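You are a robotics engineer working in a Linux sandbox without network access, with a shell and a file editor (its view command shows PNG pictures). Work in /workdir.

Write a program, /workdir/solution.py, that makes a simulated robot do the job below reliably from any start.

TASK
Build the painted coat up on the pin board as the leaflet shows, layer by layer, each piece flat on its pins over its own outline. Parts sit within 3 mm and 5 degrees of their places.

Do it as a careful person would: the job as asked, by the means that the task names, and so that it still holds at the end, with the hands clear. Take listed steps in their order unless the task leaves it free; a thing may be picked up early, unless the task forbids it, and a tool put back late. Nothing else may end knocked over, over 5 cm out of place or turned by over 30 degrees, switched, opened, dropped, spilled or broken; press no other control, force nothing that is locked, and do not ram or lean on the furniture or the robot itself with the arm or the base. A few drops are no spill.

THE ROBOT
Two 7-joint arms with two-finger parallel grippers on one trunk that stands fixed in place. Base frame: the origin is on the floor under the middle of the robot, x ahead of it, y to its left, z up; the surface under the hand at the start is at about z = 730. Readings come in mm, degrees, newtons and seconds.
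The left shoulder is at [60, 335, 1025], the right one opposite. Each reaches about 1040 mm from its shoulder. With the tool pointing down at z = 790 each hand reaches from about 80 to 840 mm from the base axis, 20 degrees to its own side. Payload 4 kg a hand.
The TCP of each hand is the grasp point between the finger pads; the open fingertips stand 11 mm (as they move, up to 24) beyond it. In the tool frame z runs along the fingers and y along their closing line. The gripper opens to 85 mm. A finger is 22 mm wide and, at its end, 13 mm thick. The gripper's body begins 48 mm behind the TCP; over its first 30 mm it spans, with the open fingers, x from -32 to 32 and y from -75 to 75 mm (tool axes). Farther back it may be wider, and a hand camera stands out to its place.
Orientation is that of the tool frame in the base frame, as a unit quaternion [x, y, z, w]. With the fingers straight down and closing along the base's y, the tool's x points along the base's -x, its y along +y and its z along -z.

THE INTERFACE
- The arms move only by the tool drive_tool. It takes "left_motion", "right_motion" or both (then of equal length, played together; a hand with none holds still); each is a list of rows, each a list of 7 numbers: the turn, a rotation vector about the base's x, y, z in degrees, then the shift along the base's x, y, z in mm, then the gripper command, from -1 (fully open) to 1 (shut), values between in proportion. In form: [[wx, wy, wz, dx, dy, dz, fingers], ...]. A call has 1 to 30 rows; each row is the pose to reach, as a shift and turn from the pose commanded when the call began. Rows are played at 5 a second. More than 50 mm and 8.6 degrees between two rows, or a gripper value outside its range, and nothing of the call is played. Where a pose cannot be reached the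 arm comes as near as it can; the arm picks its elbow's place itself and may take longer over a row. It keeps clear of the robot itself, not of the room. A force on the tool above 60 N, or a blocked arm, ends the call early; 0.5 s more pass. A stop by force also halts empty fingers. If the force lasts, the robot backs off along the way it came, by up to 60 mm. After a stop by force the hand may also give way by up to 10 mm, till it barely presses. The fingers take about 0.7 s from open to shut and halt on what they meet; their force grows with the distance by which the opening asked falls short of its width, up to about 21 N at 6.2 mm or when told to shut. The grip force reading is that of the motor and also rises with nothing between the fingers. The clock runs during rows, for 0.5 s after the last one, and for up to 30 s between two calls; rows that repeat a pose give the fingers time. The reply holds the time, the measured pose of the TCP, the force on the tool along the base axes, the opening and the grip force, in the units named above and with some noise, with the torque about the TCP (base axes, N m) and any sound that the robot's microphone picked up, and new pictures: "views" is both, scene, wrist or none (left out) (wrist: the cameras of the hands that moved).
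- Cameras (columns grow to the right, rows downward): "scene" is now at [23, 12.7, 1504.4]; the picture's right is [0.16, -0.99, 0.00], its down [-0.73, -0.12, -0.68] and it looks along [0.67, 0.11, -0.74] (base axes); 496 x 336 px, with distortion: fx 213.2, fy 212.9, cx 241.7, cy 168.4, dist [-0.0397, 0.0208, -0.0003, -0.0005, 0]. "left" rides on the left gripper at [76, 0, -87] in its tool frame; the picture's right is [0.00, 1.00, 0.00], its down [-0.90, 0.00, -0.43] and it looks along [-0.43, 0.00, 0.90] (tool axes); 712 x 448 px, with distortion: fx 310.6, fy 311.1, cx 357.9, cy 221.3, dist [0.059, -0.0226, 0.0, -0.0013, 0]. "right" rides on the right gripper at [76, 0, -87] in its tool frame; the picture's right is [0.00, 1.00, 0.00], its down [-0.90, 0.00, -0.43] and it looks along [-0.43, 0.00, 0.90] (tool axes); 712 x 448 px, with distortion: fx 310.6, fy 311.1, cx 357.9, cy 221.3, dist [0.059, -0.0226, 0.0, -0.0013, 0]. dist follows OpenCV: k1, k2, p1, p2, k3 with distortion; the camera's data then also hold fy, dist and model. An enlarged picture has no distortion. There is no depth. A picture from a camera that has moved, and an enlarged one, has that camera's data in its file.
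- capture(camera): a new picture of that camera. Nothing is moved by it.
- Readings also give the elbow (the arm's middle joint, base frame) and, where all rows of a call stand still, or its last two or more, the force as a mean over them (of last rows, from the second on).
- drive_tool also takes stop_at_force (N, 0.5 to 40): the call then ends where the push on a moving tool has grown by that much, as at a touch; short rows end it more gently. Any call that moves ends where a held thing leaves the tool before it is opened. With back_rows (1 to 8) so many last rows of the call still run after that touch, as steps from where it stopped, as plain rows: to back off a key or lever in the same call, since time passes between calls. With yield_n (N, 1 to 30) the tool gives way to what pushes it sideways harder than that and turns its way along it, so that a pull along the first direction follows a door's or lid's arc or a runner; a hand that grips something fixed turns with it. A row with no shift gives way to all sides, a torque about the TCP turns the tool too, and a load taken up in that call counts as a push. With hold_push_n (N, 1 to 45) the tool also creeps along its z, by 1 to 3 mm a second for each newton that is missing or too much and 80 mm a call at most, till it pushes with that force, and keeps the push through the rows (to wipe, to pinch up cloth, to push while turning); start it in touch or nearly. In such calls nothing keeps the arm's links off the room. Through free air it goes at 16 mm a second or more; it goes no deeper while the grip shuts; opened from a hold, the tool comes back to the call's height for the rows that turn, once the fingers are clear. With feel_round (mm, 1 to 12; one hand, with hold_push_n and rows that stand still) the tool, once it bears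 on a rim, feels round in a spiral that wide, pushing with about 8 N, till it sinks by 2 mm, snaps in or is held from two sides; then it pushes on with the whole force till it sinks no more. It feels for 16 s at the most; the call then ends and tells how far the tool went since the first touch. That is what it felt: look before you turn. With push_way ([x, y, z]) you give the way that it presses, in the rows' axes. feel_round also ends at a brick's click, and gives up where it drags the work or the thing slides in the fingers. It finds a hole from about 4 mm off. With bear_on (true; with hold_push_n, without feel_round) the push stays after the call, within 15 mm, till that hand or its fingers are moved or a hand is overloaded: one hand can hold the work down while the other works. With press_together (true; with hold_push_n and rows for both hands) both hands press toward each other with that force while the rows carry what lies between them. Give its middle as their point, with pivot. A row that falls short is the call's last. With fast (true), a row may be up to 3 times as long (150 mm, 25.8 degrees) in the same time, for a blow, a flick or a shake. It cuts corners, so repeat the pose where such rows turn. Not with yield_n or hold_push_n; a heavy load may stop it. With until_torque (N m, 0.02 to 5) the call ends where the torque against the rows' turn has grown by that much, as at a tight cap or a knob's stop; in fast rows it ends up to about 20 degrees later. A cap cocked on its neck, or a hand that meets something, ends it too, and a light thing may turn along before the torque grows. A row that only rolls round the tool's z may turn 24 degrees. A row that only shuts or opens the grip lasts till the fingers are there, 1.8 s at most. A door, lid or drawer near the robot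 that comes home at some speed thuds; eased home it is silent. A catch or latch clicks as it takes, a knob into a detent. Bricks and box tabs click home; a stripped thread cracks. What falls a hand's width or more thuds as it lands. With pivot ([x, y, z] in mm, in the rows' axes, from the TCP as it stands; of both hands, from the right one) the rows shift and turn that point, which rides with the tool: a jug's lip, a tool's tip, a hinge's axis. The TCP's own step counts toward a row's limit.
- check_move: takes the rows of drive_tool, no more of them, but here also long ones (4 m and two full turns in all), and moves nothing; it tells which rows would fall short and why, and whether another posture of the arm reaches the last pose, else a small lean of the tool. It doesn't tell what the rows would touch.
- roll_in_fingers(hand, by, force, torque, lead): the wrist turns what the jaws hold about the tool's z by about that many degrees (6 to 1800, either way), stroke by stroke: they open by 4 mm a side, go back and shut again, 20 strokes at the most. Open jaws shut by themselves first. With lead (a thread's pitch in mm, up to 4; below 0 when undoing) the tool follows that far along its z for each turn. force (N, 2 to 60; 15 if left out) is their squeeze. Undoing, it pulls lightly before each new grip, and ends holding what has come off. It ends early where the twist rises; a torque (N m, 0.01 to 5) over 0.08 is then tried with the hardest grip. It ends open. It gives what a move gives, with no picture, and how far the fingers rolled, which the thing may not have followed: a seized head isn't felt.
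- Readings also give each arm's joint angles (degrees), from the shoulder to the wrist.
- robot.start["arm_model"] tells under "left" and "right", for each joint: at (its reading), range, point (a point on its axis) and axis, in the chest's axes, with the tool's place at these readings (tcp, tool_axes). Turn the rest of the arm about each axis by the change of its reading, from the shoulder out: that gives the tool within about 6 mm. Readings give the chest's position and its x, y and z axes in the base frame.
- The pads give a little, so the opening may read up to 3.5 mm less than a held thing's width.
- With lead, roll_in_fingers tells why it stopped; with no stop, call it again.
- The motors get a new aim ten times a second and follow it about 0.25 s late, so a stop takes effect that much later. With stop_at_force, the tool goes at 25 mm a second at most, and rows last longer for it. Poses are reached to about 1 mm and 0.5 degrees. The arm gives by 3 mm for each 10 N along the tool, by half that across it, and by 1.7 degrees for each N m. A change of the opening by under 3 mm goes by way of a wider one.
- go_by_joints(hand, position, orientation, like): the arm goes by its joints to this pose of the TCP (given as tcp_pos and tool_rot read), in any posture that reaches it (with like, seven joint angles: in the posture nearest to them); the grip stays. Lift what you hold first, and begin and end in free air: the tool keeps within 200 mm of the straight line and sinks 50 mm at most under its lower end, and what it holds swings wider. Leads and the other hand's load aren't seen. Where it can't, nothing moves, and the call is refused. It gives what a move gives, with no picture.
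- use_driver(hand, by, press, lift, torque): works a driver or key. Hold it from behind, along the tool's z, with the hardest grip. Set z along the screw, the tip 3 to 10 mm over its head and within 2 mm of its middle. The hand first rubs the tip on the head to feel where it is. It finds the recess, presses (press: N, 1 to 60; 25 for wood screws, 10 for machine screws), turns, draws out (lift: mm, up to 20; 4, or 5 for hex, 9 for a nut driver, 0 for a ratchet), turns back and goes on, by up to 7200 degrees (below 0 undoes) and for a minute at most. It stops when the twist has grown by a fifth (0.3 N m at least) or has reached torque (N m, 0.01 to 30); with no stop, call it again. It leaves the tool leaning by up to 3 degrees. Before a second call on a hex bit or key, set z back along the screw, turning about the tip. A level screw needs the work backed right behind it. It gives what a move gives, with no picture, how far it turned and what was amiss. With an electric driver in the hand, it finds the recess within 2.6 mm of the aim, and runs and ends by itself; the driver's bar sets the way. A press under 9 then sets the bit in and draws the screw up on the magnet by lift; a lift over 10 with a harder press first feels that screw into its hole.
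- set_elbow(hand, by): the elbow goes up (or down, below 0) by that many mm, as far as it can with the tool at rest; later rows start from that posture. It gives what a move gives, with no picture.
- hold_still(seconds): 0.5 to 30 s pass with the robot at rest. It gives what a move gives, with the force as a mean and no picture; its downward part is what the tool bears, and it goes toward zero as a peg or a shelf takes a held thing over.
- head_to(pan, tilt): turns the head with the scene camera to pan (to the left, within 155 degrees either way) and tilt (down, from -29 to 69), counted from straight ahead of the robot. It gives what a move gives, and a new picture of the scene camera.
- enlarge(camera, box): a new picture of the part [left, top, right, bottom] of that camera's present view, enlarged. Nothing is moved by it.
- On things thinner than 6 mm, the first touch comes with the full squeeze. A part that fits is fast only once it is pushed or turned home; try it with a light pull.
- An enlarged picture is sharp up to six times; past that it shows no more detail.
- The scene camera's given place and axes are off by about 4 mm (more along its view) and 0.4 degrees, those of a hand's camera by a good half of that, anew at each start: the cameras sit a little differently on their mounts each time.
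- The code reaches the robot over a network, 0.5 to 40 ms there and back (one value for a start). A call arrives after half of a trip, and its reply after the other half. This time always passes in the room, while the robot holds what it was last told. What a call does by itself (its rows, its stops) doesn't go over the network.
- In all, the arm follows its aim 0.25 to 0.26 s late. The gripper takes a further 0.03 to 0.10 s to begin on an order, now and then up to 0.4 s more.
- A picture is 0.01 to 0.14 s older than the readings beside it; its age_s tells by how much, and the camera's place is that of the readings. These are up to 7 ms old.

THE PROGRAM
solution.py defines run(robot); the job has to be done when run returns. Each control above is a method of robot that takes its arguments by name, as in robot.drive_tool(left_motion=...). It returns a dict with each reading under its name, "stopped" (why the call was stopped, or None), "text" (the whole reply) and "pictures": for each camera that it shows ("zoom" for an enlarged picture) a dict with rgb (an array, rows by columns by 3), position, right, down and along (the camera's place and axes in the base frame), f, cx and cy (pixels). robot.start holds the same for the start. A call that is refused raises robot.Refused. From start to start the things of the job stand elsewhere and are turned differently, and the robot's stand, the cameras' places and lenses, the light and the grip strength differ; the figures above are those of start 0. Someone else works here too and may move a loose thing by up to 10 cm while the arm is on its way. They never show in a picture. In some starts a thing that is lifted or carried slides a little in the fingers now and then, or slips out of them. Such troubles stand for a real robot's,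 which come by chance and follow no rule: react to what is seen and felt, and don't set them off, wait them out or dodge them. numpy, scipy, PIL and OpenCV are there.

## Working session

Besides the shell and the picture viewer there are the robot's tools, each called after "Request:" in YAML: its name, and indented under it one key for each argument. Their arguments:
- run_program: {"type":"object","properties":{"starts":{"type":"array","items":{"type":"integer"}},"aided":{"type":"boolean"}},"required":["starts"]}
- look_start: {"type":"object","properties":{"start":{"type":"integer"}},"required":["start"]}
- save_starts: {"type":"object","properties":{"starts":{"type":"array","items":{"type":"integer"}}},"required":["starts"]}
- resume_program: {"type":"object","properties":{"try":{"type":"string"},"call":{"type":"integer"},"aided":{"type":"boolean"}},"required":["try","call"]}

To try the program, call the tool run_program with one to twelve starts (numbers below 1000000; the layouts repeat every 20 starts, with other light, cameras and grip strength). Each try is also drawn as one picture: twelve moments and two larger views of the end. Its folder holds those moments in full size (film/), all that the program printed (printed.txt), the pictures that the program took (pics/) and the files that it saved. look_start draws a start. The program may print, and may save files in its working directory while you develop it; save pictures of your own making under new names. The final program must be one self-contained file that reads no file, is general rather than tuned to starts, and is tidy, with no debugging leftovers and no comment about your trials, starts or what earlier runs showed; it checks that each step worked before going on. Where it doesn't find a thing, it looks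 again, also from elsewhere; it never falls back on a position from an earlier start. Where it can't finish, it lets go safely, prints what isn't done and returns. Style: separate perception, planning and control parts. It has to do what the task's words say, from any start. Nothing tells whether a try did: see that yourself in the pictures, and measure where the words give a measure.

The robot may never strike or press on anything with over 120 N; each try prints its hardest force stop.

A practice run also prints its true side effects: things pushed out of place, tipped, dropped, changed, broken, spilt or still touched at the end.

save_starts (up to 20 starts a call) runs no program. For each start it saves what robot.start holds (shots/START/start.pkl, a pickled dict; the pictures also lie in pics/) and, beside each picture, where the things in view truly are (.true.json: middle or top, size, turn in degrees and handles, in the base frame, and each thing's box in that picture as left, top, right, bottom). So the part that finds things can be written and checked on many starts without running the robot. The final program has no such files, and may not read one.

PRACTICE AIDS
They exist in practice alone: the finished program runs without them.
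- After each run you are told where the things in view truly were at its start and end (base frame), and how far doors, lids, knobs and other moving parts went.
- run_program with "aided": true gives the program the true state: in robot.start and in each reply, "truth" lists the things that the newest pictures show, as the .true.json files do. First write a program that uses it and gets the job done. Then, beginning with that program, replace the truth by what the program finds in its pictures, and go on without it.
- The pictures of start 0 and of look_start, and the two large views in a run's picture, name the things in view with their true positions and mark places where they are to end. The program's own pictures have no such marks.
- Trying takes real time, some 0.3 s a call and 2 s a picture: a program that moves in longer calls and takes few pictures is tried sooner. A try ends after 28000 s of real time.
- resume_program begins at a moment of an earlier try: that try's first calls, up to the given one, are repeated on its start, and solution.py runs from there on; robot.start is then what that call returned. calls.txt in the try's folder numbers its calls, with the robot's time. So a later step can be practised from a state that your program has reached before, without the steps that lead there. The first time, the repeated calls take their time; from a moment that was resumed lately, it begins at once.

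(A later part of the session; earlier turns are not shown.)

```bash
cd /workdir; cat src/4_do.py
```

```text
# ----------------------------------------------------------------------------
# Control
# ----------------------------------------------------------------------------

ATTEMPTS, SEARCHES = 14, 4  # at most, for one piece
FULL_OPENING = 85.0
PARK_JOINTS = [-36.0, 16.0, 0.0, 101.0, 0.0, 63.0, 0.0]
SEARCH_SPOTS = [(0, 0), (-180, 0), (180, 0), (0, 150), (-220, 130), (220, 130), (-360, 0), (360, 0)]
SIGHTS = raised(0.5 * CIRCLE[::3], -0.866)  # lines of sight from all round
LIGHT_PUSH, FIRM_PUSH = 2.5, 5.0  # newtons; more turns a piece in the fingers
DRAG_PUSH = 10.0  # with less the fingertips slide over a piece


class Trouble(Exception):
    """A step did not work."""


class Lost(Trouble):
    """A piece is nowhere to be seen."""


def zoom(robot, camera, finder, points):
    """An enlarged picture of what lies around some points; finder is the camera's whole view."""
    pixels, size = finder.pixels(points), np.array(finder.hidden.shape[::-1])
    low = np.clip(pixels.min(axis=0) - 6, 0, size - 40).astype(int)
    high = np.clip(pixels.max(axis=0) + 6, low + 40, size).astype(int)
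    return robot.enlarge(camera=camera, box=[*low.tolist(), *high.tolist()])["pictures"]["zoom"]


def around(face, pose, margin):
    """The corners of a piece's surroundings."""
    low, high = face.polygon.min(axis=0) - margin, face.polygon.max(axis=0) + margin
    return apply(pose, box(*zip(low, high), (0.0, -face.thickness)))


def lying(scene, view, piece, poses):
    """The poses that a view suggests, at their right heights, less those off the table."""
    found = []
    for pose in poses:
        pose = scene.resting(piece, pose, pose[:3, 3] - view.pose[:3, 3])
        if scene.on_table(pose) and all(norm((pose - other)[:3, 3]) > 12.0 for other in found):
            found.append(pose)
    return found


class Load:
    """A piece in a hand; the anchor is its pose there as touch has told it."""

    def __init__(self, face, width, pose):
        self.face, self.width = face, width
        self.pose = self.anchor = pose
        self.tried = []  # tool poses at which it was to be laid down


class Arm:
    """An arm with its gripper and its camera."""

    def __init__(self, robot, side):
        self.robot, self.side = robot, side
        self.sign = 1.0 if side == "left" else -1.0
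        self.offset = np.zeros(3)  # from the arm's readings to the common frame
        self.read(robot.start)
        self.aim, self.asked, self.load = self.tool, FULL_OPENING, None
        self.parked = self.fell_short = False
        picture = robot.start["pictures"][side]
        self.finder = View(picture, camera_pose(picture))
        self.camera_offset = (self.tool @ CAMERA_MOUNT)[:3, 3] - picture["position"]
        self.camera_error, self.tint = np.eye(4), np.zeros(3)

    def read(self, reply):
        self.tool = shift(*(self.offset + reply[self.side + "_tcp_pos"]))
        self.tool[:3, :3] = Rotation.from_quat(reply[self.side + "_tool_rot"]).as_matrix()
        self.opening = reply[self.side + "_gripper_width"]
        self.joints = reply[self.side + "_joint angles"]

    def stance(self):
        """The present stance, its twist counted as the last joint is wound."""
        now = stance(self.side, self.tool)
        now[3] += 360.0 * round((180.0 - self.sign * self.joints[6] - now[3]) / 360.0)
        return now

    def is_tangled(self):
        """Whether the wrist has flipped over, or the arm has run into a joint's limit."""
        return self.fell_short or abs(self.joints[4]) > 135.0

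    def holds(self):
        return self.load is not None and self.opening > self.asked + 2.5

    def cargo(self):
        """The corners of what the hand holds, in the tool frame."""
        return [apply(self.load.pose, self.load.face.corners)] if self.load else []

    def play(self, tools, **options):
        """Plays up to 30 poses; tells whether it got through them."""
        fingers = float(np.clip(1.0 - 2.0 * self.asked / FULL_OPENING, -1.0, 1.0))
        rows = [[*np.roll(difference(tool, self.aim), 3).tolist(), fingers] for tool in tools]
        reply = self.robot.drive_tool(**{self.side + "_motion": rows}, **options)
        self.read(reply)
        self.aim, self.parked = self.tool if reply["stopped"] else tools[-1], False
        if reply["stopped"]: note('stopped', reply["stopped"][:90], reply[self.side + "_ft_force"], self.tool[:3, 3])  #DEV
        if self.load and not self.holds():
            raise Trouble("it slipped out of the fingers")
        return not reply["stopped"]

    def drive(self, tools, guard=None):
        """Passes through some poses; tells whether it got through them without a touch.

        The arm moves in small jerks, so half of what it misses by is put down to chance.
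        """
        options = {"stop_at_force": guard} if guard else {}
        if not all(self.play(tools[k:k + 30], **options) for k in range(0, len(tools), 30)):
            return False
        if gap(self.tool, self.aim) > 12.0:
            self.aim, self.fell_short = self.tool, True
            return False
        self.aim = nudged(self.aim, 0.5 * difference(self.tool, self.aim))
        return True

    def glide(self, goal, step=15.0, guard=None):
        """Goes straight to a pose."""
        way = difference(goal, self.aim)
        count = int(max(norm(way[:3]) / step, norm(way[3:]) / 4.0)) + 1
        return self.drive([nudged(self.aim, way * (k + 1) / count) for k in range(count)], guard)

    def settle(self, goal, lever=30.0):
        """Tries a few times to stand right over a pose, also with what reaches out so far."""
        for _ in range(5):
            way = difference(goal, self.tool)
            sideways = norm(way[:2]) + lever * np.radians(abs(way[5]))
            if sideways < 0.65 and gap(goal, self.tool) < 2.0:
                break
            self.glide(goal)
        note('   settle', difference(goal, self.tool), _)  #DEV

    def press(self, tools, force):
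        """Bears down with a force while it passes over some poses."""
        self.play([at(tool, (*tool[:2, 3], self.aim[2, 3])) for tool in tools],
                  hold_push_n=force, push_way=[0.0, 0.0, -1.0])
        self.aim = at(self.aim, (*self.aim[:2, 3], self.tool[2, 3] - 1.0))

    def sink(self, force):
        """Goes down until it bears on something."""
        for _ in range(8):
            height = self.tool[2, 3]
            self.press([self.aim] * 8, force)
            note('      sink', self.tool[:3, 3])  #DEV
            if self.tool[2, 3] > height - 1.5:
                break

    def travel(self, scene, goal):
        self.aim = self.tool
        if not self.drive(plan_route(scene, self.side, self.stance(), goal, self.cargo())):
            raise Trouble(f"the {self.side} arm did not get where it was sent")

    def hover(self, scene, goal):
        self.travel(scene, lifted(scene, goal, self.cargo()))

    def rise(self, scene):
        """Goes straight up to the height for travel, slowly at first."""
        top = lifted(scene, self.tool, self.cargo())
        way = top[2, 3] - self.tool[2, 3]
        self.drive([at(top, top[:3, 3] - (0.0, 0.0, way * (1.0 - share ** 2)))
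                    for share in np.linspace(0.0, 1.0, int(way / 7.0) + 2)[1:]])

    def park(self, scene):
        goal = tool_in(self.side, (390.0, 35.0 * self.sign, 980.0, 180.0, 0.0, 0.0))
        if self.is_tangled():
            self.untangle(goal)
        if not self.parked:
            self.travel(scene, goal)
        self.parked = True

    def untangle(self, goal):
        """Draws back and up, and goes from there by the joints to a pose in the usual posture."""
        back = 60.0 * unit(SHOULDERS[self.side][:2] - self.tool[:2, 3]) * self.fell_short
        self.glide(shift(*back) @ self.tool, guard=10.0)
        self.glide(at(self.tool, (*self.tool[:2, 3], goal[2, 3])), guard=10.0)
        self.fell_short = False
        with suppress(self.robot.Refused):
            self.read(self.robot.go_by_joints(
                hand=self.side, position=goal[:3, 3].tolist(), like=PARK_JOINTS,
                orientation=Rotation.from_matrix(goal[:3, :3]).as_quat().tolist()))
        note('untangled', self.joints, self.tool[:3, 3])  #DEV

    def grip(self, opening):
        self.asked = float(np.clip(opening, 0.0, FULL_OPENING))
        self.play([self.aim] * 3)

    def release(self, play):
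        opening, self.load = self.load.width + 2 * play, None
        self.grip(opening)

    def look(self, around=None):
        """A view from the hand: the whole one, or enlarged around some points."""
        if around is None:
            picture = self.robot.capture(camera=self.side)["pictures"][self.side]
        else:
            self.finder.pose = self.tool @ CAMERA_MOUNT @ self.camera_error
            picture = zoom(self.robot, self.side, self.finder, around)
        pose = shift(*(self.offset + self.camera_offset)) @ camera_pose(picture) @ self.camera_error
        view = View(picture, pose, self.tint)
        view.hide_hand(self.tool, self.opening)
        view.rgb, view.pic = picture["rgb"], REC[-1][2]['pictures'][next(iter(REC[-1][2]['pictures']))]  #DEV
        return view


class Lookout:
    """Moves the cameras and keeps the scene up to date."""

    def __init__(self, robot):
        self.robot, self.scene = robot, Scene()
        self.arms = {side: Arm(robot, side) for side in SHOULDERS}
        self.head_error = np.eye(4)  # from the head camera's frame to the common one
        self.pans = cycle((0.0, 12.0, -12.0))
        self.board_lost = True
        self.brushwork = {}
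        self.missed = set()  # neighbours that were not seen when last looked for

    def use(self, side):
        """Makes way for an arm."""
        for arm in self.arms.values():
            if arm.side != side or arm.is_tangled():
                arm.park(self.scene)
        return self.arms.get(side)

    def visit(self, target, twist=None, side=None, sight=None):
        """Brings a hand's camera over a point; gives that arm, or None if it has no room."""
        scene = self.scene
        arm = self.use(side or handier_side(target, scene.board[:3, 3]))
        tool = plan_look(scene, arm.side, target, twist or arm.stance()[3], sight)
        if tool is None:
            return None
        arm.travel(scene, tool)
        return arm

    def hide_fixtures(self, view):
        scene = self.scene
        view.hide(apply(scene.board, np.r_[raised(BOARD), raised(BOARD, -BOARD_SIZE[2])]))
        view.hide(apply(scene.leaflet, raised(LEAFLET)))
        for piece in scene.built:
            view.hide_piece(piece, scene.place(piece))

    def survey(self):
        """Finds board, mat, leaflet and loose pieces with the head camera."""
        scene = self.scene
        self.use(None)
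        picture = self.robot.head_to(pan=next(self.pans), tilt=55.0)["pictures"]["scene"]
        whole = View(picture, self.head_error @ camera_pose(picture))
        board = scene.board
        if self.board_lost:
            middle = apply(self.head_error, (520.0, 0.0, BOARD_HEIGHT))
            board = find_board([whole], middle, (800.0, 1200.0)).pose
        pictures = [zoom(self.robot, "scene", whole,
                         raised(rectangle(500.0, 350.0)) + board[:3, 3] + (10.0, side, -8.0))
                    for side in (0.0, -345.0, 345.0)]
        tint = mat_tint([View(pictures[0], self.head_error @ camera_pose(pictures[0]))], board)
        tiles = [View(tile, self.head_error @ camera_pose(tile), tint) for tile in pictures]
        if self.board_lost:
            fit = fit_outline(tiles[:1], BOARD_OUTLINE, board, (8, 5, 3), FLAT)
            note('board by head', fit.quality, fit.pose[:3, 3], heading(fit.pose))  #DEV
            if fit.quality < 0.45:
                raise Trouble("the board was not found")
            scene.board, self.board_lost = fit.pose, False
        if scene.mat is None:
            scene.mat = find_mat(tiles, scene.board)
            scene.leaflet = find_leaflet(whole, scene.mat)
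        for tile in tiles:
            self.hide_fixtures(tile)
        chart = Chart(tiles, scene.mat @ shift(z=THICKNESS), (1100.0, 560.0), 1.5)
        found = spot_pieces(chart, scene.wanting(), 0.25)
        scene.loose = {piece: match.pose for piece, match in found.items()}
        note('survey', {p.name: round(m.score, 2) for p, m in found.items()})  #DEV

    def calibrate(self, side):
        """Finds how a hand's camera sits, and gives the board's pose as that arm sees it."""
        scene, arm = self.scene, self.use(side)
        middle, views = scene.board[:3, 3], []
        inward = np.r_[SHOULDERS[side][:2] - middle[:2], 0.0]
        for twist, lean, nearer in ((60, 0, 80.0), (140, 22, 0.0), (220, 22, 0.0), (300, 0, 80.0)):
            target = middle + nearer * inward / norm(inward)
            arm.travel(scene, viewpoint(side, target, 245.0, twist, lean))
            views.append(arm.look(apply(scene.board, raised(BOARD * 1.25))))
        given = views[0].pose
        fit = fit_outline(views, BOARD_OUTLINE, scene.board, (20, 12, 8, 5, 3, 2, 1.2, 1, 1),
                          (15.0, 15.0, 5.0, 0.5, 0.5, 3.0), camera_slack=(3, 3, 4, 0.4, 0.4, 0.4))
        if fit.quality < 0.5:
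            raise Trouble("the board was not found")
        arm.camera_error = arm.camera_error @ inv(given) @ views[0].pose
        arm.tint = arm.tint + mat_tint(views, fit.pose)
        note('calibrated', side, fit.quality, difference(arm.camera_error, np.eye(4)), difference(fit.pose, shift() @ turn(z=-90)))  #DEV
        return levelled(fit.pose)

    def prepare(self):
        """Brings the head camera and both hands into one frame, that of the right arm."""
        scene = self.scene
        self.board_lost, scene.mat, scene.leaflet = True, None, None
        self.survey()
        left, right = self.calibrate("left"), self.calibrate("right")
        self.arms["left"].offset = right[:3, 3] - left[:3, 3]
        self.arms["left"].tool[:3, 3] += self.arms["left"].offset
        self.head_error = shift(*(right[:3, 3] - scene.board[:3, 3]))
        scene.board, scene.mat = right, self.head_error @ scene.mat
        scene.leaflet = self.head_error @ scene.leaflet
        scene.loose = {piece: self.head_error @ pose for piece, pose in scene.loose.items()}
        return True

    def sight_board(self, arm):
        """Renews the board's pose as a hand sees it past the pieces."""
        scene = self.scene
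        view = arm.look(apply(scene.board, raised(BOARD * 1.15)))
        for piece, pose in scene.poses().items():
            view.hide_piece(piece, pose)
        if arm.load:
            view.hide_piece(arm.load.face, arm.tool @ arm.load.pose)
        spans = (14, 10, 7, 5, 3, 2, 1.2, 1)
        fit = fit_outline([view], BOARD_OUTLINE, scene.board, spans[4:], UNMOVED)
        if fit.quality < SURE:
            fit = fit_outline([view], BOARD_OUTLINE, scene.board, spans, STEADY)
        show('board', view, None, fit, difference(fit.pose, scene.board))  #DEV
< truncated lines 322-505 >
...""
        scene = self.scene
        arm = self.visit(scene.board[:3, 3], twist, side)
        if arm is None:
            raise Trouble("there is no place to look at the board from")
        self.sight_board(arm)
        view = arm.look(apply(scene.board, points))
        view.pose = inv(scene.board) @ view.pose
        return view

    def inspect(self, side, piece):
        """Measures how a piece sits on its pins, from more sides if it doesn't look to be home."""
        scene, views = self.scene, []
        for twist in (None, 90.0, 270.0, 180.0):
            views.append(self.board_view(side, twist, around(piece, piece.place, 12.0)))
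            for upper in scene.over(piece):
                views[-1].hide_piece(upper, upper.place)
            fit = max((measure_placed(some, piece) for some in (views, views[-1:])),
                      key=lambda fit: fit.quality > 0.5)
            show('placed', views[-1], piece, fit, difference(fit.pose, piece.place), distance(piece, fit.pose, piece.place))  #DEV
            home = is_home(piece, inv(piece.place) @ fit.pose)
            if fit.quality > 0.5 and (home or len(views) > 2):
                scene.loose[piece] = scene.board @ fit.pose
                return
        scene.forget(piece)
        raise Trouble("it was not seen on its pins")

    def review(self):
        """Looks the coat over, and counts as loose what isn't seen in its place."""
        scene = self.scene
        views = [self.board_view(None, twist, raised(BOARD, 20.0))
                 for twist in (90.0, 180.0, 270.0)]
        for piece in sorted(scene.built, key=PIECES.index, reverse=True):
            fit = measure_placed(views, piece)
            for view in views: show('review', view, piece, fit, distance(piece, fit.pose, piece.place))  #DEV
            if fit.quality < 0.4 or not is_home(piece, inv(piece.place) @ fit.pose):
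                scene.built.remove(piece)
                scene.loose[piece] = scene.board @ fit.pose
            for view in views:
                view.hide_piece(piece, fit.pose)
        return True


class Builder:
    """Brings the pieces to their places."""

    def __init__(self, robot):
        self.lookout = Lookout(robot)
        self.scene, self.arms = self.lookout.scene, self.lookout.arms
        self.tried = defaultdict(list)
        self.twists = defaultdict(lambda: cycle((180.0, 90.0, 270.0)))
        self.disturbed = False  # whether something was taken off the coat since it was looked over

    def pick(self, face, grasp):
        """Takes a loose piece, and gives the arm that holds it."""
        scene, arm = self.scene, self.lookout.use(grasp.side)
        note('grasp', grasp.side, grasp.width, grasp.play, grasp.cost, stance(grasp.side, scene.loose[face] @ grasp.tool), stance(grasp.side, scene.place(face.piece) @ grasp.tool))  #DEV
        arm.asked = grasp.width + 2 * grasp.play
        expected = scene.loose[face]
        self.tried[face].append(grasp.tool)
        arm.hover(scene, shift(z=20.0) @ expected @ grasp.tool)
        if face is face.piece and (not self.lookout.measure(arm, face, expected)
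                                   or distance(face, scene.loose[face], expected) > 6.0):
            raise Trouble("it was not where it had been seen")
        self.disturbed |= scene.on_board(face)
        goal = scene.loose[face] @ grasp.tool
        above = shift(z=face.thickness + 5.0) @ goal
        if not arm.glide(above, 4.0, guard=5.0):
            raise Trouble("the hand met something above it")
        arm.settle(above)
        if not arm.glide(goal, 1.5, guard=4.0) and gap(goal, arm.tool) > 3.0:
            raise Trouble("a finger met something beside it")
        note('   at grasp', difference(goal, arm.tool), arm.opening)  #DEV
        arm.grip(grasp.width - 10.0)
        note('   gripped', grasp.width, arm.opening)  #DEV
        arm.load = Load(face, grasp.width, inv(arm.tool) @ scene.loose[face])
        try:
            if not arm.holds() or arm.opening > grasp.width + 2.5:
                raise Trouble("the fingers missed it")
            if face is face.piece:
                self.lookout.in_hand(arm)
        except Trouble:
            arm.release(grasp.play + 1.0)
            raise
        escape = plan_escape(scene, face)
        del scene.loose[face]
        if escape[:2, 3].any():
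            note('   escape', escape[:2, 3])  #DEV
            arm.glide(shift(z=0.5) @ escape @ arm.tool, 2.0, guard=3.0)
        arm.rise(scene)
        return arm

    def lay_down(self, arm):
        """Puts what a hand holds on a free part of the mat, painted side up."""
        scene, piece = self.scene, arm.load.face.piece
        plan = plan_rest(scene, arm.side, arm.load)
        if plan is None:
            raise Trouble("there is no room to lay it down")
        spot, goal, away = plan
        note('lay_down', spot[:3, 3], stance(arm.side, goal), 'slant', np.degrees(np.arccos(np.clip(((goal @ arm.load.pose)[:3, :3] @ arm.load.face.body[:3, 2])[2], -1, 1))), 'drop', apply(goal @ arm.load.pose, arm.load.face.corners)[:, 2].min() - spot[2, 3])  #DEV
        arm.load.tried.append(goal)
        arm.hover(scene, goal)
        arm.glide(shift(z=0.5) @ goal, 4.0, guard=4.0)
        scene.loose[piece] = spot @ shift(z=THICKNESS)
        arm.release(WIDE_PLAY)
        arm.glide(away, 6.0)
        arm.rise(scene)

    def offset(self, arm):
        """A held piece's pose, counted from its place."""
        return inv(self.scene.place(arm.load.face)) @ arm.tool @ arm.load.pose

    def over(self, arm, height=0.0, move=np.eye(4)):
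        """The tool pose that holds a piece over its place."""
        return self.scene.place(arm.load.face) @ move @ shift(z=height) @ inv(arm.load.pose)

    def sight(self, arm):
        self.lookout.in_hand(arm)
        self.lookout.sight_board(arm)

    def probe(self, arm, entry):
        """Moves a piece about on the tips of its pins; tells whether it sank past them."""
        piece = arm.load.face
        for moves in plan_probes(piece, entry):
            height = arm.tool[2, 3]
            arm.press([self.over(arm, move=move) for move in moves], LIGHT_PUSH)
            note('      probe', difference(self.offset(arm), np.eye(4)))  #DEV
            if arm.tool[2, 3] < height - 0.7 or next_entry(piece, self.offset(arm)) < entry:
                arm.press([arm.tool], LIGHT_PUSH)
                arm.sink(LIGHT_PUSH)
                if next_entry(piece, self.offset(arm)) < entry:
                    return True
        return False

    def thread(self, arm):
        """Brings a held piece onto all of its pins."""
        load, piece = arm.load, arm.load.face
        entry = piece.entries.max()
        arm.hover(self.scene, self.over(arm))
        self.sight(arm)
        arm.glide(lifted(self.scene, self.over(arm), arm.cargo()))
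        if not arm.glide(self.over(arm, entry + 3.0), 3.0, guard=5.0):
            raise Trouble("it met something above its pins")
        for _ in range(4):
            self.sight(arm)
            arm.settle(self.over(arm, entry + 2.5), piece.radius)
            note('   ready', entry, hole_error(piece, self.offset(arm)))  #DEV
            arm.sink(LIGHT_PUSH)
            while entry := next_entry(piece, self.offset(arm)):
                note('   STALL', piece.name, _, entry, hole_heights(piece, self.offset(arm)).max())  #DEV
                if not self.probe(arm, entry):
                    break
            else:
                return
            error = hole_heights(piece, self.offset(arm)).max() - (entry - 0.4)
            if abs(error) < 2.5:
                load.anchor = inv(arm.tool) @ shift(z=-error) @ arm.tool @ load.pose
            arm.glide(self.over(arm, entry + 2.5), 1.0)
        raise Trouble("it would not go on its pins")

    def seat(self, arm):
        """Eases a threaded piece down to the layer below, and lets go."""
        piece = arm.load.face
        for _ in range(2):
            note('   DOWN', piece.name, _, difference(self.offset(arm), np.eye(4)))  #DEV
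            if hole_heights(piece, self.offset(arm)).max() < 1.5:
                break
            self.lookout.on_pins(arm)
            arm.press([self.over(arm, move=shift(*0.6 * spot)) for spot in CIRCLE], FIRM_PUSH)
            arm.sink(FIRM_PUSH)
        arm.release(RELEASE_PLAY)
        self.scene.loose[piece] = self.scene.place(piece)
        arm.rise(self.scene)

    def press_home(self, piece):
        """Pushes a piece onto its pins and down with shut fingers; tells whether it felt home."""
        scene, offset = self.scene, self.scene.offset(piece)
        heights = np.maximum(hole_heights(piece, offset), 2.0)
        middle = np.average(piece.holes, axis=0, weights=heights)
        for lift in (1.0, PIN_TIP + 0.8):  # beside the pins if there is room, else on their tips
            poses = [pose @ shift(z=lift) for pose in (scene.loose[piece], scene.place(piece))]
            if push := plan_push(scene, piece, poses, middle):
                break
        else:
            raise Trouble("there is no room to press it down")
        arm, home = self.bear_on(push, FIRM_PUSH), push.tools[-1]
        if entry := next_entry(piece, offset):
            top = arm.tool[2, 3]
            for moves in [[np.eye(4)] * 4, *plan_probes(piece, entry)]:
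                arm.press([poses[1] @ move @ inv(poses[1]) @ home for move in moves], LIGHT_PUSH)
                note('      slide', difference(arm.tool, home))  #DEV
                if arm.tool[2, 3] < top - 2.5:
                    break
            arm.sink(FIRM_PUSH)
        height = arm.tool[2, 3] - home[2, 3]
        note('   pressed', height + 1)  #DEV
        arm.rise(scene)
        return height < 0.5

    def drag(self, face, push):
        """Slides a piece along under shut fingers."""
        note('drag', push.side, difference(push.tools[-1], push.tools[0]))  #DEV
        arm = self.bear_on(push, DRAG_PUSH)
        arm.press(push.tools[1:] + push.tools[-1:] * 2, DRAG_PUSH)
        self.scene.loose[face] = push.tools[-1] @ inv(push.tools[0]) @ self.scene.loose[face]
        arm.rise(self.scene)

    def bear_on(self, push, force):
        arm = self.lookout.use(push.side)
        arm.asked = 0.0
        arm.hover(self.scene, push.tools[0])
        arm.glide(shift(z=5.0) @ push.tools[0], 4.0, guard=4.0)
        arm.sink(force)
        return arm

    def move_aside(self, face):
        """Brings a piece, or else one that is in its way, to where it is easier to take."""
        for other in [face, *neighbours(self.scene, face)]:
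            if grasp := plan_grasp(self.scene, other, SHOULDERS, None, self.tried[other]):
                return self.lay_down(self.pick(other, grasp))
            if push := plan_drag(self.scene, other):
                return self.drag(other, push)
        raise Trouble("there is no room to take it")

    def advance(self, piece):
        """Takes a piece a step further; tells whether it is in its place."""
        scene = self.scene
        if scene.over(piece):
            return self.finish(None, piece)
        arm = self.lookout.locate(piece, next(self.twists[piece]))
        if piece not in scene.loose:
            self.move_aside(scene.uppermost(piece))
            return False
        if not is_threaded(piece, scene.offset(piece)):
            grasp = (plan_grasp(scene, piece, [arm.side], scene.place(piece), self.tried[piece])
                     or plan_grasp(scene, piece, SHOULDERS, scene.place(piece), self.tried[piece]))
            if grasp is None:
                self.move_aside(piece)
                return False
            arm = self.pick(piece, grasp)
            self.thread(arm)
            self.seat(arm)
        return self.finish(arm.side, piece)

    def finish(self, side, piece):
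        """Checks a piece on its pins and presses it home if need be; tells whether it sits."""
        scene, slack = self.scene, SEATED
        for _ in range(3):
            self.lookout.inspect(side, piece)
            if is_home(piece, scene.offset(piece), slack):
                del scene.loose[piece]
                scene.built.append(piece)
                return True
            if hole_error(piece, scene.offset(piece)) > 10.0:
                break
            if self.press_home(piece):
                slack = 4.0  # touch tells heights better than a picture does
        return False

    def recover(self):
        """Brings both hands up, empty."""
        scene = self.scene
        for arm in self.arms.values():
            if arm.load and not arm.holds():
                face, pose, arm.load = arm.load.face, arm.tool @ arm.load.pose, None
                scene.loose[face] = scene.resting(face, pose, (0.0, 0.0, -1.0))
            if not arm.parked:
                arm.rise(scene)
        if self.lookout.board_lost and scene.mat is not None:
            self.lookout.survey()
        for arm in self.arms.values():
            if arm.load:
                self.lay_down(self.lookout.use(arm.side))

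    def withdraw(self):
        self.lookout.use(None)
        return True

    def persist(self, name, step, attempts):
        """Repeats a step, each time with free hands, until it tells that it is done."""
        searches = 0
        for _ in range(attempts):
            note('=====', name, _)  #DEV
            try:
                self.recover()
                if step():
                    return True
            except Exception as trouble:  # whatever went wrong, the next attempt looks anew
                print(f"{name}: {trouble}")
                note('TROUBLE', name, trouble, '' if isinstance(trouble, Trouble) else traceback.format_exc())  #DEV
                searches += isinstance(trouble, Lost)
            if searches == SEARCHES:
                break
        return False

    def build(self, piece, attempts):
        return self.persist(piece.name, partial(self.advance, piece), attempts)

    def mend(self):
        """Looks the coat over and brings back what has left its place."""
        built, self.disturbed = list(self.scene.built), False
        if not self.persist("look-over", self.lookout.review, SEARCHES):
            print("The coat could not be looked over.")
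        for piece in self.scene.wanting():
            if piece in built:
                self.build(piece, SEARCHES)

    def work(self):
        scene = self.scene
        if self.persist("board", self.lookout.prepare, SEARCHES):
            for piece in PIECES:
                if not self.build(piece, ATTEMPTS):
                    break
                if self.disturbed or piece is PIECES[-1]:
                    self.mend()
        self.persist("hands", self.withdraw, SEARCHES)
        if scene.wanting():
            print("Not done:", ", ".join(piece.name for piece in scene.wanting()))
        else:
            print("The coat is built.")


def run(robot):
    Builder(robot).work()
```

```bash
cd /workdir; ls runs/038_start100 runs/038_start105; ls runs/038_start105/pics | wc -l; grep -n -i "stop" runs/038_start105/calls.txt | head; tail -70 runs/038_start105/calls.txt | cut -c1-220
```

```text
runs/038_start100:
calls.txt
film
film.png
pics
printed.txt
solution.py

runs/038_start105:
calls.txt
film
film.png
pics
printed.txt
solution.py
260
311 530.5 s drive_tool
312 532.3 s drive_tool
313 532.3 s enlarge
314 532.5 s enlarge
315 533.2 s drive_tool
316 534.8 s drive_tool
317 534.8 s enlarge
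318 534.9 s enlarge
319 535.7 s drive_tool
320 536.4 s drive_tool
321 537.1 s drive_tool
322 537.9 s drive_tool
323 538.6 s drive_tool
324 540.7 s drive_tool
325 542.8 s drive_tool
326 544.9 s drive_tool
327 547.0 s drive_tool
328 548.4 s drive_tool
329 549.9 s drive_tool
330 551.3 s drive_tool
331 551.3 s enlarge
332 551.4 s enlarge
333 552.5 s drive_tool
334 557.4 s drive_tool
335 560.5 s drive_tool
336 560.5 s capture
337 561.0 s enlarge
338 563.0 s drive_tool
339 563.0 s enlarge
340 566.3 s drive_tool
341 567.0 s drive_tool
342 567.8 s drive_tool
343 570.3 s drive_tool
344 571.6 s drive_tool
345 571.6 s enlarge
346 574.3 s drive_tool
347 580.9 s drive_tool
348 583.0 s drive_tool
349 583.0 s enlarge
350 583.2 s enlarge
351 584.0 s drive_tool
352 585.5 s drive_tool
353 585.5 s enlarge
354 585.8 s enlarge
355 586.5 s drive_tool
356 587.3 s drive_tool
357 588.0 s drive_tool
358 590.1 s drive_tool
359 592.2 s drive_tool
360 594.3 s drive_tool
361 595.6 s drive_tool
362 597.0 s drive_tool
363 598.4 s drive_tool
364 598.4 s enlarge
365 598.5 s enlarge
366 599.7 s drive_tool
367 606.2 s drive_tool
368 608.8 s drive_tool
369 615.5 s drive_tool
370 616.8 s drive_tool
371 616.8 s enlarge
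372 616.9 s enlarge
373 621.1 s drive_tool
374 621.1 s enlarge
375 621.2 s enlarge
376 625.5 s drive_tool
377 625.5 s enlarge
378 625.6 s enlarge
379 629.3 s drive_tool
380 634.2 s drive_tool
```

```bash
cd /workdir; sed -n 320,507p src/4_do.py
```

```text
            fit = fit_outline([view], BOARD_OUTLINE, scene.board, spans, STEADY)
        show('board', view, None, fit, difference(fit.pose, scene.board))  #DEV
        if fit.quality < 0.45:
            self.board_lost = True
            raise Trouble("the board was not where it had been seen")
        scene.board = at(levelled(fit.pose), (*fit.pose[:2, 3], scene.board[2, 3]))

    def look_over(self, arm, piece, pose):
        """Renews the places of what lies around a piece; gives the poses that it may have."""
        scene, view = self.scene, arm.look()
        self.hide_fixtures(view)
        plane = at(scene.mat, (*pose[:2, 3], scene.mat[2, 3] + THICKNESS))
        found = spot_pieces(Chart([view], plane, (440.0, 440.0), 1.5), scene.wanting(), 0.3)
        poses = [pose]
        if piece in found:
            poses.insert(0 if found[piece].score > SURE else 1, found[piece].pose)
        scene.loose.update({other: match.pose for other, match in found.items()
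                            if match.score > SURE and scene.uppermost(other) in (other, None)})
        note('look_over', {p.name: round(m.score, 2) for p, m in found.items()})  #DEV
        for other in scene.loose.items():
            view.hide_piece(*other)
        scene.mat = fit_outline([view], MAT_OUTLINE, scene.mat, (10, 6, 3),
                                (4.0, 4.0, 0.01, 0.01, 0.01, 0.5)).pose
        return poses

    def gauge(self, view, piece, guess):
        """The pose of a loose piece that fits a close view best."""
        fit = measure_face(view, piece, guess)
        if fit.quality < CLEAR and piece in self.brushwork:
            fit = measure_brushwork(view, piece, self.brushwork[piece], guess)
        level = self.scene.resting(piece, fit.pose, fit.pose[:3, 3] - view.pose[:3, 3])
        return steadied(view, piece, fit, level)

    def measure(self, arm, piece, guess):
        """Renews a loose piece's pose from a close view; tells whether that worked."""
        view = arm.look(around(piece, guess, 14.0))
        fit = self.gauge(view, piece, guess)
        show('measure', view, piece, fit)  #DEV
        if not (is_genuine(view, piece, fit) and self.scene.admits(piece, fit.pose)):
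            return False
        self.scene.forget(piece)
        self.scene.loose[piece] = fit.pose
        if fit.quality > 0.7:
            self.memorise(view, piece, fit.pose)
        return True

    def memorise(self, view, piece, pose):
        """Notes a piece's brushwork, if a view shows more of it than any before, and enough."""
        marks = Chart([view], pose, (2 * piece.radius + 10.0,) * 2, MARK_CELL).marks(piece.polygon)
        note('   marks', len(marks.spots))  #DEV
        known = self.brushwork.get(piece)
        if len(marks.spots) > (len(known.spots) if known else 120):
            self.brushwork[piece] = marks

    def confirm(self, piece, pose, twist):
        """Measures a piece that is thought to lie paint up; gives the arm that saw it, or None."""
        arm = self.visit(pose[:3, 3], twist)
        guesses = self.look_over(arm, piece, pose) if arm else []
        return arm if any(self.measure(arm, piece, guess) for guess in guesses) else None

    def examine(self, piece, spot):
        """Measures a piece, any way up, near a point; gives the arm that saw it, or None."""
        scene, views = self.scene, []
        arm = self.use(handier_side(spot, scene.board[:3, 3]))
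        for sight in SIGHTS:
            if self.visit(spot, None, arm.side, sight):
                views.append(arm.look(spot + raised((piece.radius + 40.0) * CIRCLE)))
                views[-1].hide(apply(scene.leaflet, raised(LEAFLET)))
        if len(views) < 2:
            return None
        known = {face: pose for face, pose in scene.poses().items() if face.piece is not piece}
        fit = measure_body(views, piece, spot, known)
        face, pose = uppermost_face(piece, fit.pose)
        for view in views: show('body', view, face, fit._replace(pose=pose), spot)  #DEV
        if fit.quality < 0.55 or not scene.admits(face, pose):
            return None
        scene.forget(piece)
        scene.loose[face] = pose
        return arm

    def scan(self, piece, spot, twist):
        """Looks around a point for a piece that may lie any way up, on top of anything.

        Gives the faces and poses that are worth a closer look.
        """
        scene, arm = self.scene, self.visit(spot, twist)
        if arm is None:
            return []
        view = arm.look()
        view.hide(apply(scene.leaflet, raised(LEAFLET)))
        low, guesses = at(scene.mat, (*spot[:2], scene.mat[2, 3] + THICKNESS)), []
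        if piece in self.brushwork:
            match = recognise(view, self.brushwork[piece], low, (520.0, 440.0))
            note('scan by brushwork', spot, match.score, match.pose[:3, 3], tilt(match.pose))  #DEV
            guesses += [match.pose] if match.score else []
        for other, pose in scene.poses().items():
            if other.piece.paint == "cream":
                view.hide_piece(other, pose)
        bare = lying(scene, view, piece, bare_patches(Chart([view], low, (560.0, 440.0), 1.5)))
        for other, pose in scene.poses().items():
            if other.piece.paint == piece.paint:
                view.hide_piece(other, pose)
        charts = [Chart([view], low, (560.0, 440.0), 1.5),
                  Chart([view], scene.board @ shift(z=33.0), (260.0, 320.0), 1.5)]
        matches = [match for chart in charts for match in chart.find(piece.polygon, piece.paint)]
        poses = [pose for value, pose in sorted(matches, key=score, reverse=True) if value > 0.2]
        fits = []
        for guess in guesses + lying(scene, view, piece, poses)[:3]:
            close = arm.look(around(piece, guess, 30.0))
            fit = self.gauge(close, piece, guess)
            show('lead', close, piece, fit)  #DEV
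            if is_genuine(close, piece, fit) and scene.admits(piece, fit.pose):
                fits.append(fit)
        note('scan', spot, [pose[:3, 3].round() for pose in bare])  #DEV
        return ([(piece, fit.pose) for fit in sorted(fits, key=quality, reverse=True)[:2]]
                + [(piece.faces[1], pose) for pose in bare[:3]])

    def leads(self, piece, twist):
        """The faces and poses that a piece may have; it looks ever farther for them."""
        scene = self.scene
        for face, pose in scene.leads(piece):
            yield face, pose
            yield from self.scan(piece, pose[:3, 3], twist)
        self.survey()
        yield from scene.leads(piece)
        for spot in apply(scene.mat, raised(SEARCH_SPOTS)):
            yield from self.scan(piece, spot, twist)

    def locate(self, piece, twist):
        """Finds and measures a piece and its neighbours; gives the arm that saw it."""
        scene, examined = self.scene, []
        for face, pose in self.leads(piece, twist):
            if face is piece:
                arm = self.confirm(piece, pose, twist)
            elif all(norm(pose[:3, 3] - spot) > 15.0 for spot in examined):
                examined.append(pose[:3, 3])
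                arm = self.examine(piece, pose[:3, 3])
            else:
                continue
            if arm:
                self.check_neighbours(arm, scene.uppermost(piece))
                return arm
            scene.forget(piece)
        raise Lost("it was not found")

    def check_neighbours(self, arm, face):
        """Measures what lies beside a piece, and forgets what can't be there or is missed again."""
        scene = self.scene
        for other in neighbours(scene, face):
            if other is other.piece and self.measure(arm, other, scene.loose[other]):
                self.missed.discard(other)
            elif other in self.missed or ousts(scene, face, other):
                note('   FORGOT', other.piece.name, other in self.missed)  #DEV
                del scene.loose[other]
            else:
                self.missed.add(other)

    def in_hand(self, arm):
        """Measures anew how a piece lies in the hand."""
        load = arm.load
        guess = arm.tool @ load.pose
        view = arm.look(around(load.face, guess, 10.0))
        free = measure_held(view, load.face, guess, arm.tool)
        if free.quality < SURE and load.face in self.brushwork:
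            free = max(free, measure_brushwork(view, load.face, self.brushwork[load.face], guess),
                       key=quality)
        fit = steadied(view, load.face, free, arm.tool @ load.anchor)
        show('in_hand', view, load.face, fit, difference(fit.pose, guess), arm.opening, 'SLID' * (fit is free))  #DEV
        if fit.quality < 0.4:
            raise Trouble("it was not seen in the hand")
        load.pose = inv(arm.tool) @ fit.pose
        if fit is free:
            load.anchor = load.pose

    def on_pins(self, arm):
        """Measures anew how a piece lies in the hand, given that it is on its pins."""
        load, piece = arm.load, arm.load.face
        place = self.scene.place(piece)
        view = arm.look(around(piece, arm.tool @ load.pose, 10.0))
        fit = measure_pinned([view], piece, place)
        show('on_pins', view, piece, fit, difference(fit.pose, place))  #DEV
        if fit.quality > 0.5:
            load.pose = load.anchor = inv(arm.tool) @ fit.pose

    def board_view(self, side, twist, points):
        """A close view of some points of the board, in the board's frame."""
        scene = self.scene
        arm = self.visit(scene.board[:3, 3], twist, side)
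```

```bash
cd /workdir; sed -n 270,312p runs/038_start105/calls.txt | tr '\n' ';'; echo; ls runs/038_start105/pics | tail -70 | tr '\n' ' '; cat dev/mk.sh; cat dev/lg.sh; cat dev/sh.py
```

```text
270 447.9 s drive_tool;271 447.9 s enlarge;272 447.9 s enlarge;273 448.9 s drive_tool;274 453.8 s drive_tool;275 457.7 s drive_tool;276 457.7 s capture;277 458.7 s enlarge;278 462.9 s drive_tool;279 463.0 s enlarge;280 466.7 s drive_tool;281 469.2 s drive_tool;282 470.7 s drive_tool;283 470.7 s enlarge;284 473.6 s drive_tool;285 476.9 s drive_tool;286 476.9 s enlarge;287 477.1 s enlarge;288 478.9 s drive_tool;289 480.9 s drive_tool;290 482.1 s drive_tool;291 486.7 s drive_tool;292 491.0 s drive_tool;293 492.3 s drive_tool;294 494.2 s drive_tool;295 495.5 s drive_tool;296 502.1 s drive_tool;297 503.4 s drive_tool;298 510.1 s drive_tool;299 510.1 s capture;300 510.7 s enlarge;301 512.6 s enlarge;302 518.3 s drive_tool;303 518.3 s enlarge;304 521.9 s drive_tool;305 522.6 s drive_tool;306 523.3 s drive_tool;307 524.0 s drive_tool;308 526.5 s drive_tool;309 527.9 s drive_tool;310 527.9 s enlarge;311 530.5 s drive_tool;312 532.3 s drive_tool;
307_zoom.json 307_zoom.png 308_zoom.json 308_zoom.png 312_right.json 312_right.png 313_zoom.json 313_zoom.png 316_zoom.json 316_zoom.png 320_zoom.json 320_zoom.png 323_zoom.json 323_zoom.png 324_zoom.json 324_zoom.png 337_left.json 337_left.png 338_zoom.json 338_zoom.png 339_zoom.json 339_zoom.png 342_zoom.json 342_zoom.png 349_zoom.json 349_zoom.png 352_zoom.json 352_zoom.png 353_zoom.json 353_zoom.png 356_zoom.json 356_zoom.png 357_zoom.json 357_zoom.png 371_zoom.json 371_zoom.png 372_zoom.json 372_zoom.png 376_right.json 376_right.png 377_zoom.json 377_zoom.png 379_zoom.json 379_zoom.png 385_zoom.json 385_zoom.png 390_zoom.json 390_zoom.png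 391_zoom.json 391_zoom.png 394_zoom.json 394_zoom.png 395_zoom.json 395_zoom.png 405_zoom.json 405_zoom.png 406_zoom.json 406_zoom.png 413_zoom.json 413_zoom.png 414_zoom.json 414_zoom.png 416_zoom.json 416_zoom.png 417_zoom.json 417_zoom.png 419_zoom.json 419_zoom.png 420_zoom.json 420_zoom.png #!/bin/bash
cd /workdir
if [ "$1" = final ]; then cat src/[0-9]_*.py | grep -v '#DEV$' > solution.py; else cat src/[0-9]_*.py dev/tail.py | sed "s/@DROP@/${1:-0}/;s/@FLIP@/${2:-0}/;s/@ASKEW@/${3:-0}/" > solution.py; fi
python -c "import ast;ast.parse(open('solution.py').read())" && wc -l solution.py
#!/bin/bash
# summary of logs
for d in /workdir/runs/$1*; do echo "## $(basename $d)"; grep -E "${2:-TROUBLE|STALL|SLID|stopped|TEXT}" $d/log.txt | cut -c1-${3:-170}; done
import sys,glob,cv2,numpy as np
run=glob.glob('/workdir/runs/%s*'%sys.argv[1])[0]; cols=int(sys.argv[2]); W=int(sys.argv[3]); ims=[]
for n in sys.argv[4:]:
    if n[0]=='@': run=glob.glob('/workdir/runs/%s*'%n[1:])[0]; continue
    f=glob.glob(run+'/v%03d_*'%int(n))[0] if n.isdigit() else glob.glob(run+'/'+n)[0]; im=cv2.imread(f); s=min(W/im.shape[1],W*.8/im.shape[0]); im=cv2.resize(im,None,fx=s,fy=s,interpolation=cv2.INTER_AREA)
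    c=np.zeros((int(W*.8)+1,W+1,3),np.uint8); c[:im.shape[0],:im.shape[1]]=im; cv2.putText(c,n,(4,18),0,.6,(0,255,255),2); ims.append(c)
while len(ims)%cols: ims.append(ims[0]*0)
cv2.imwrite('/workdir/dev/a.png',np.vstack([np.hstack(ims[i:i+cols]) for i in range(0,len(ims),cols)]))
```

View /workdir/runs/038_start105/film.png

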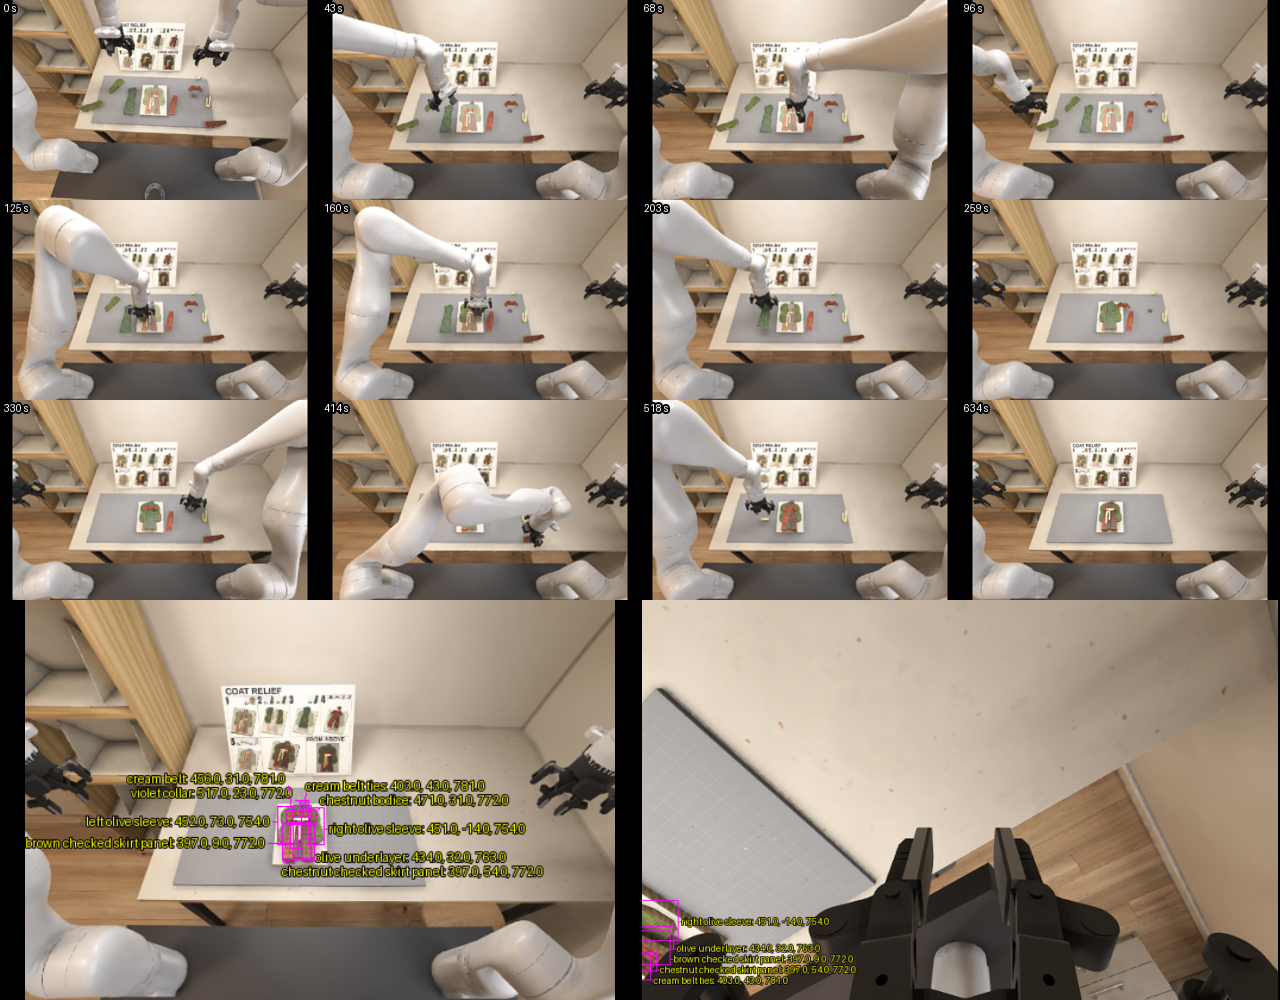

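```bash
cd /workdir/dev; python sh.py 038_start105 3 520 pics/312_right.png pics/313_zoom.png pics/316_zoom.png pics/320_zoom.png pics/323_zoom.png pics/324_zoom.png pics/337_left.png pics/338_zoom.png pics/352_zoom.png
```

```text
(no output)
```

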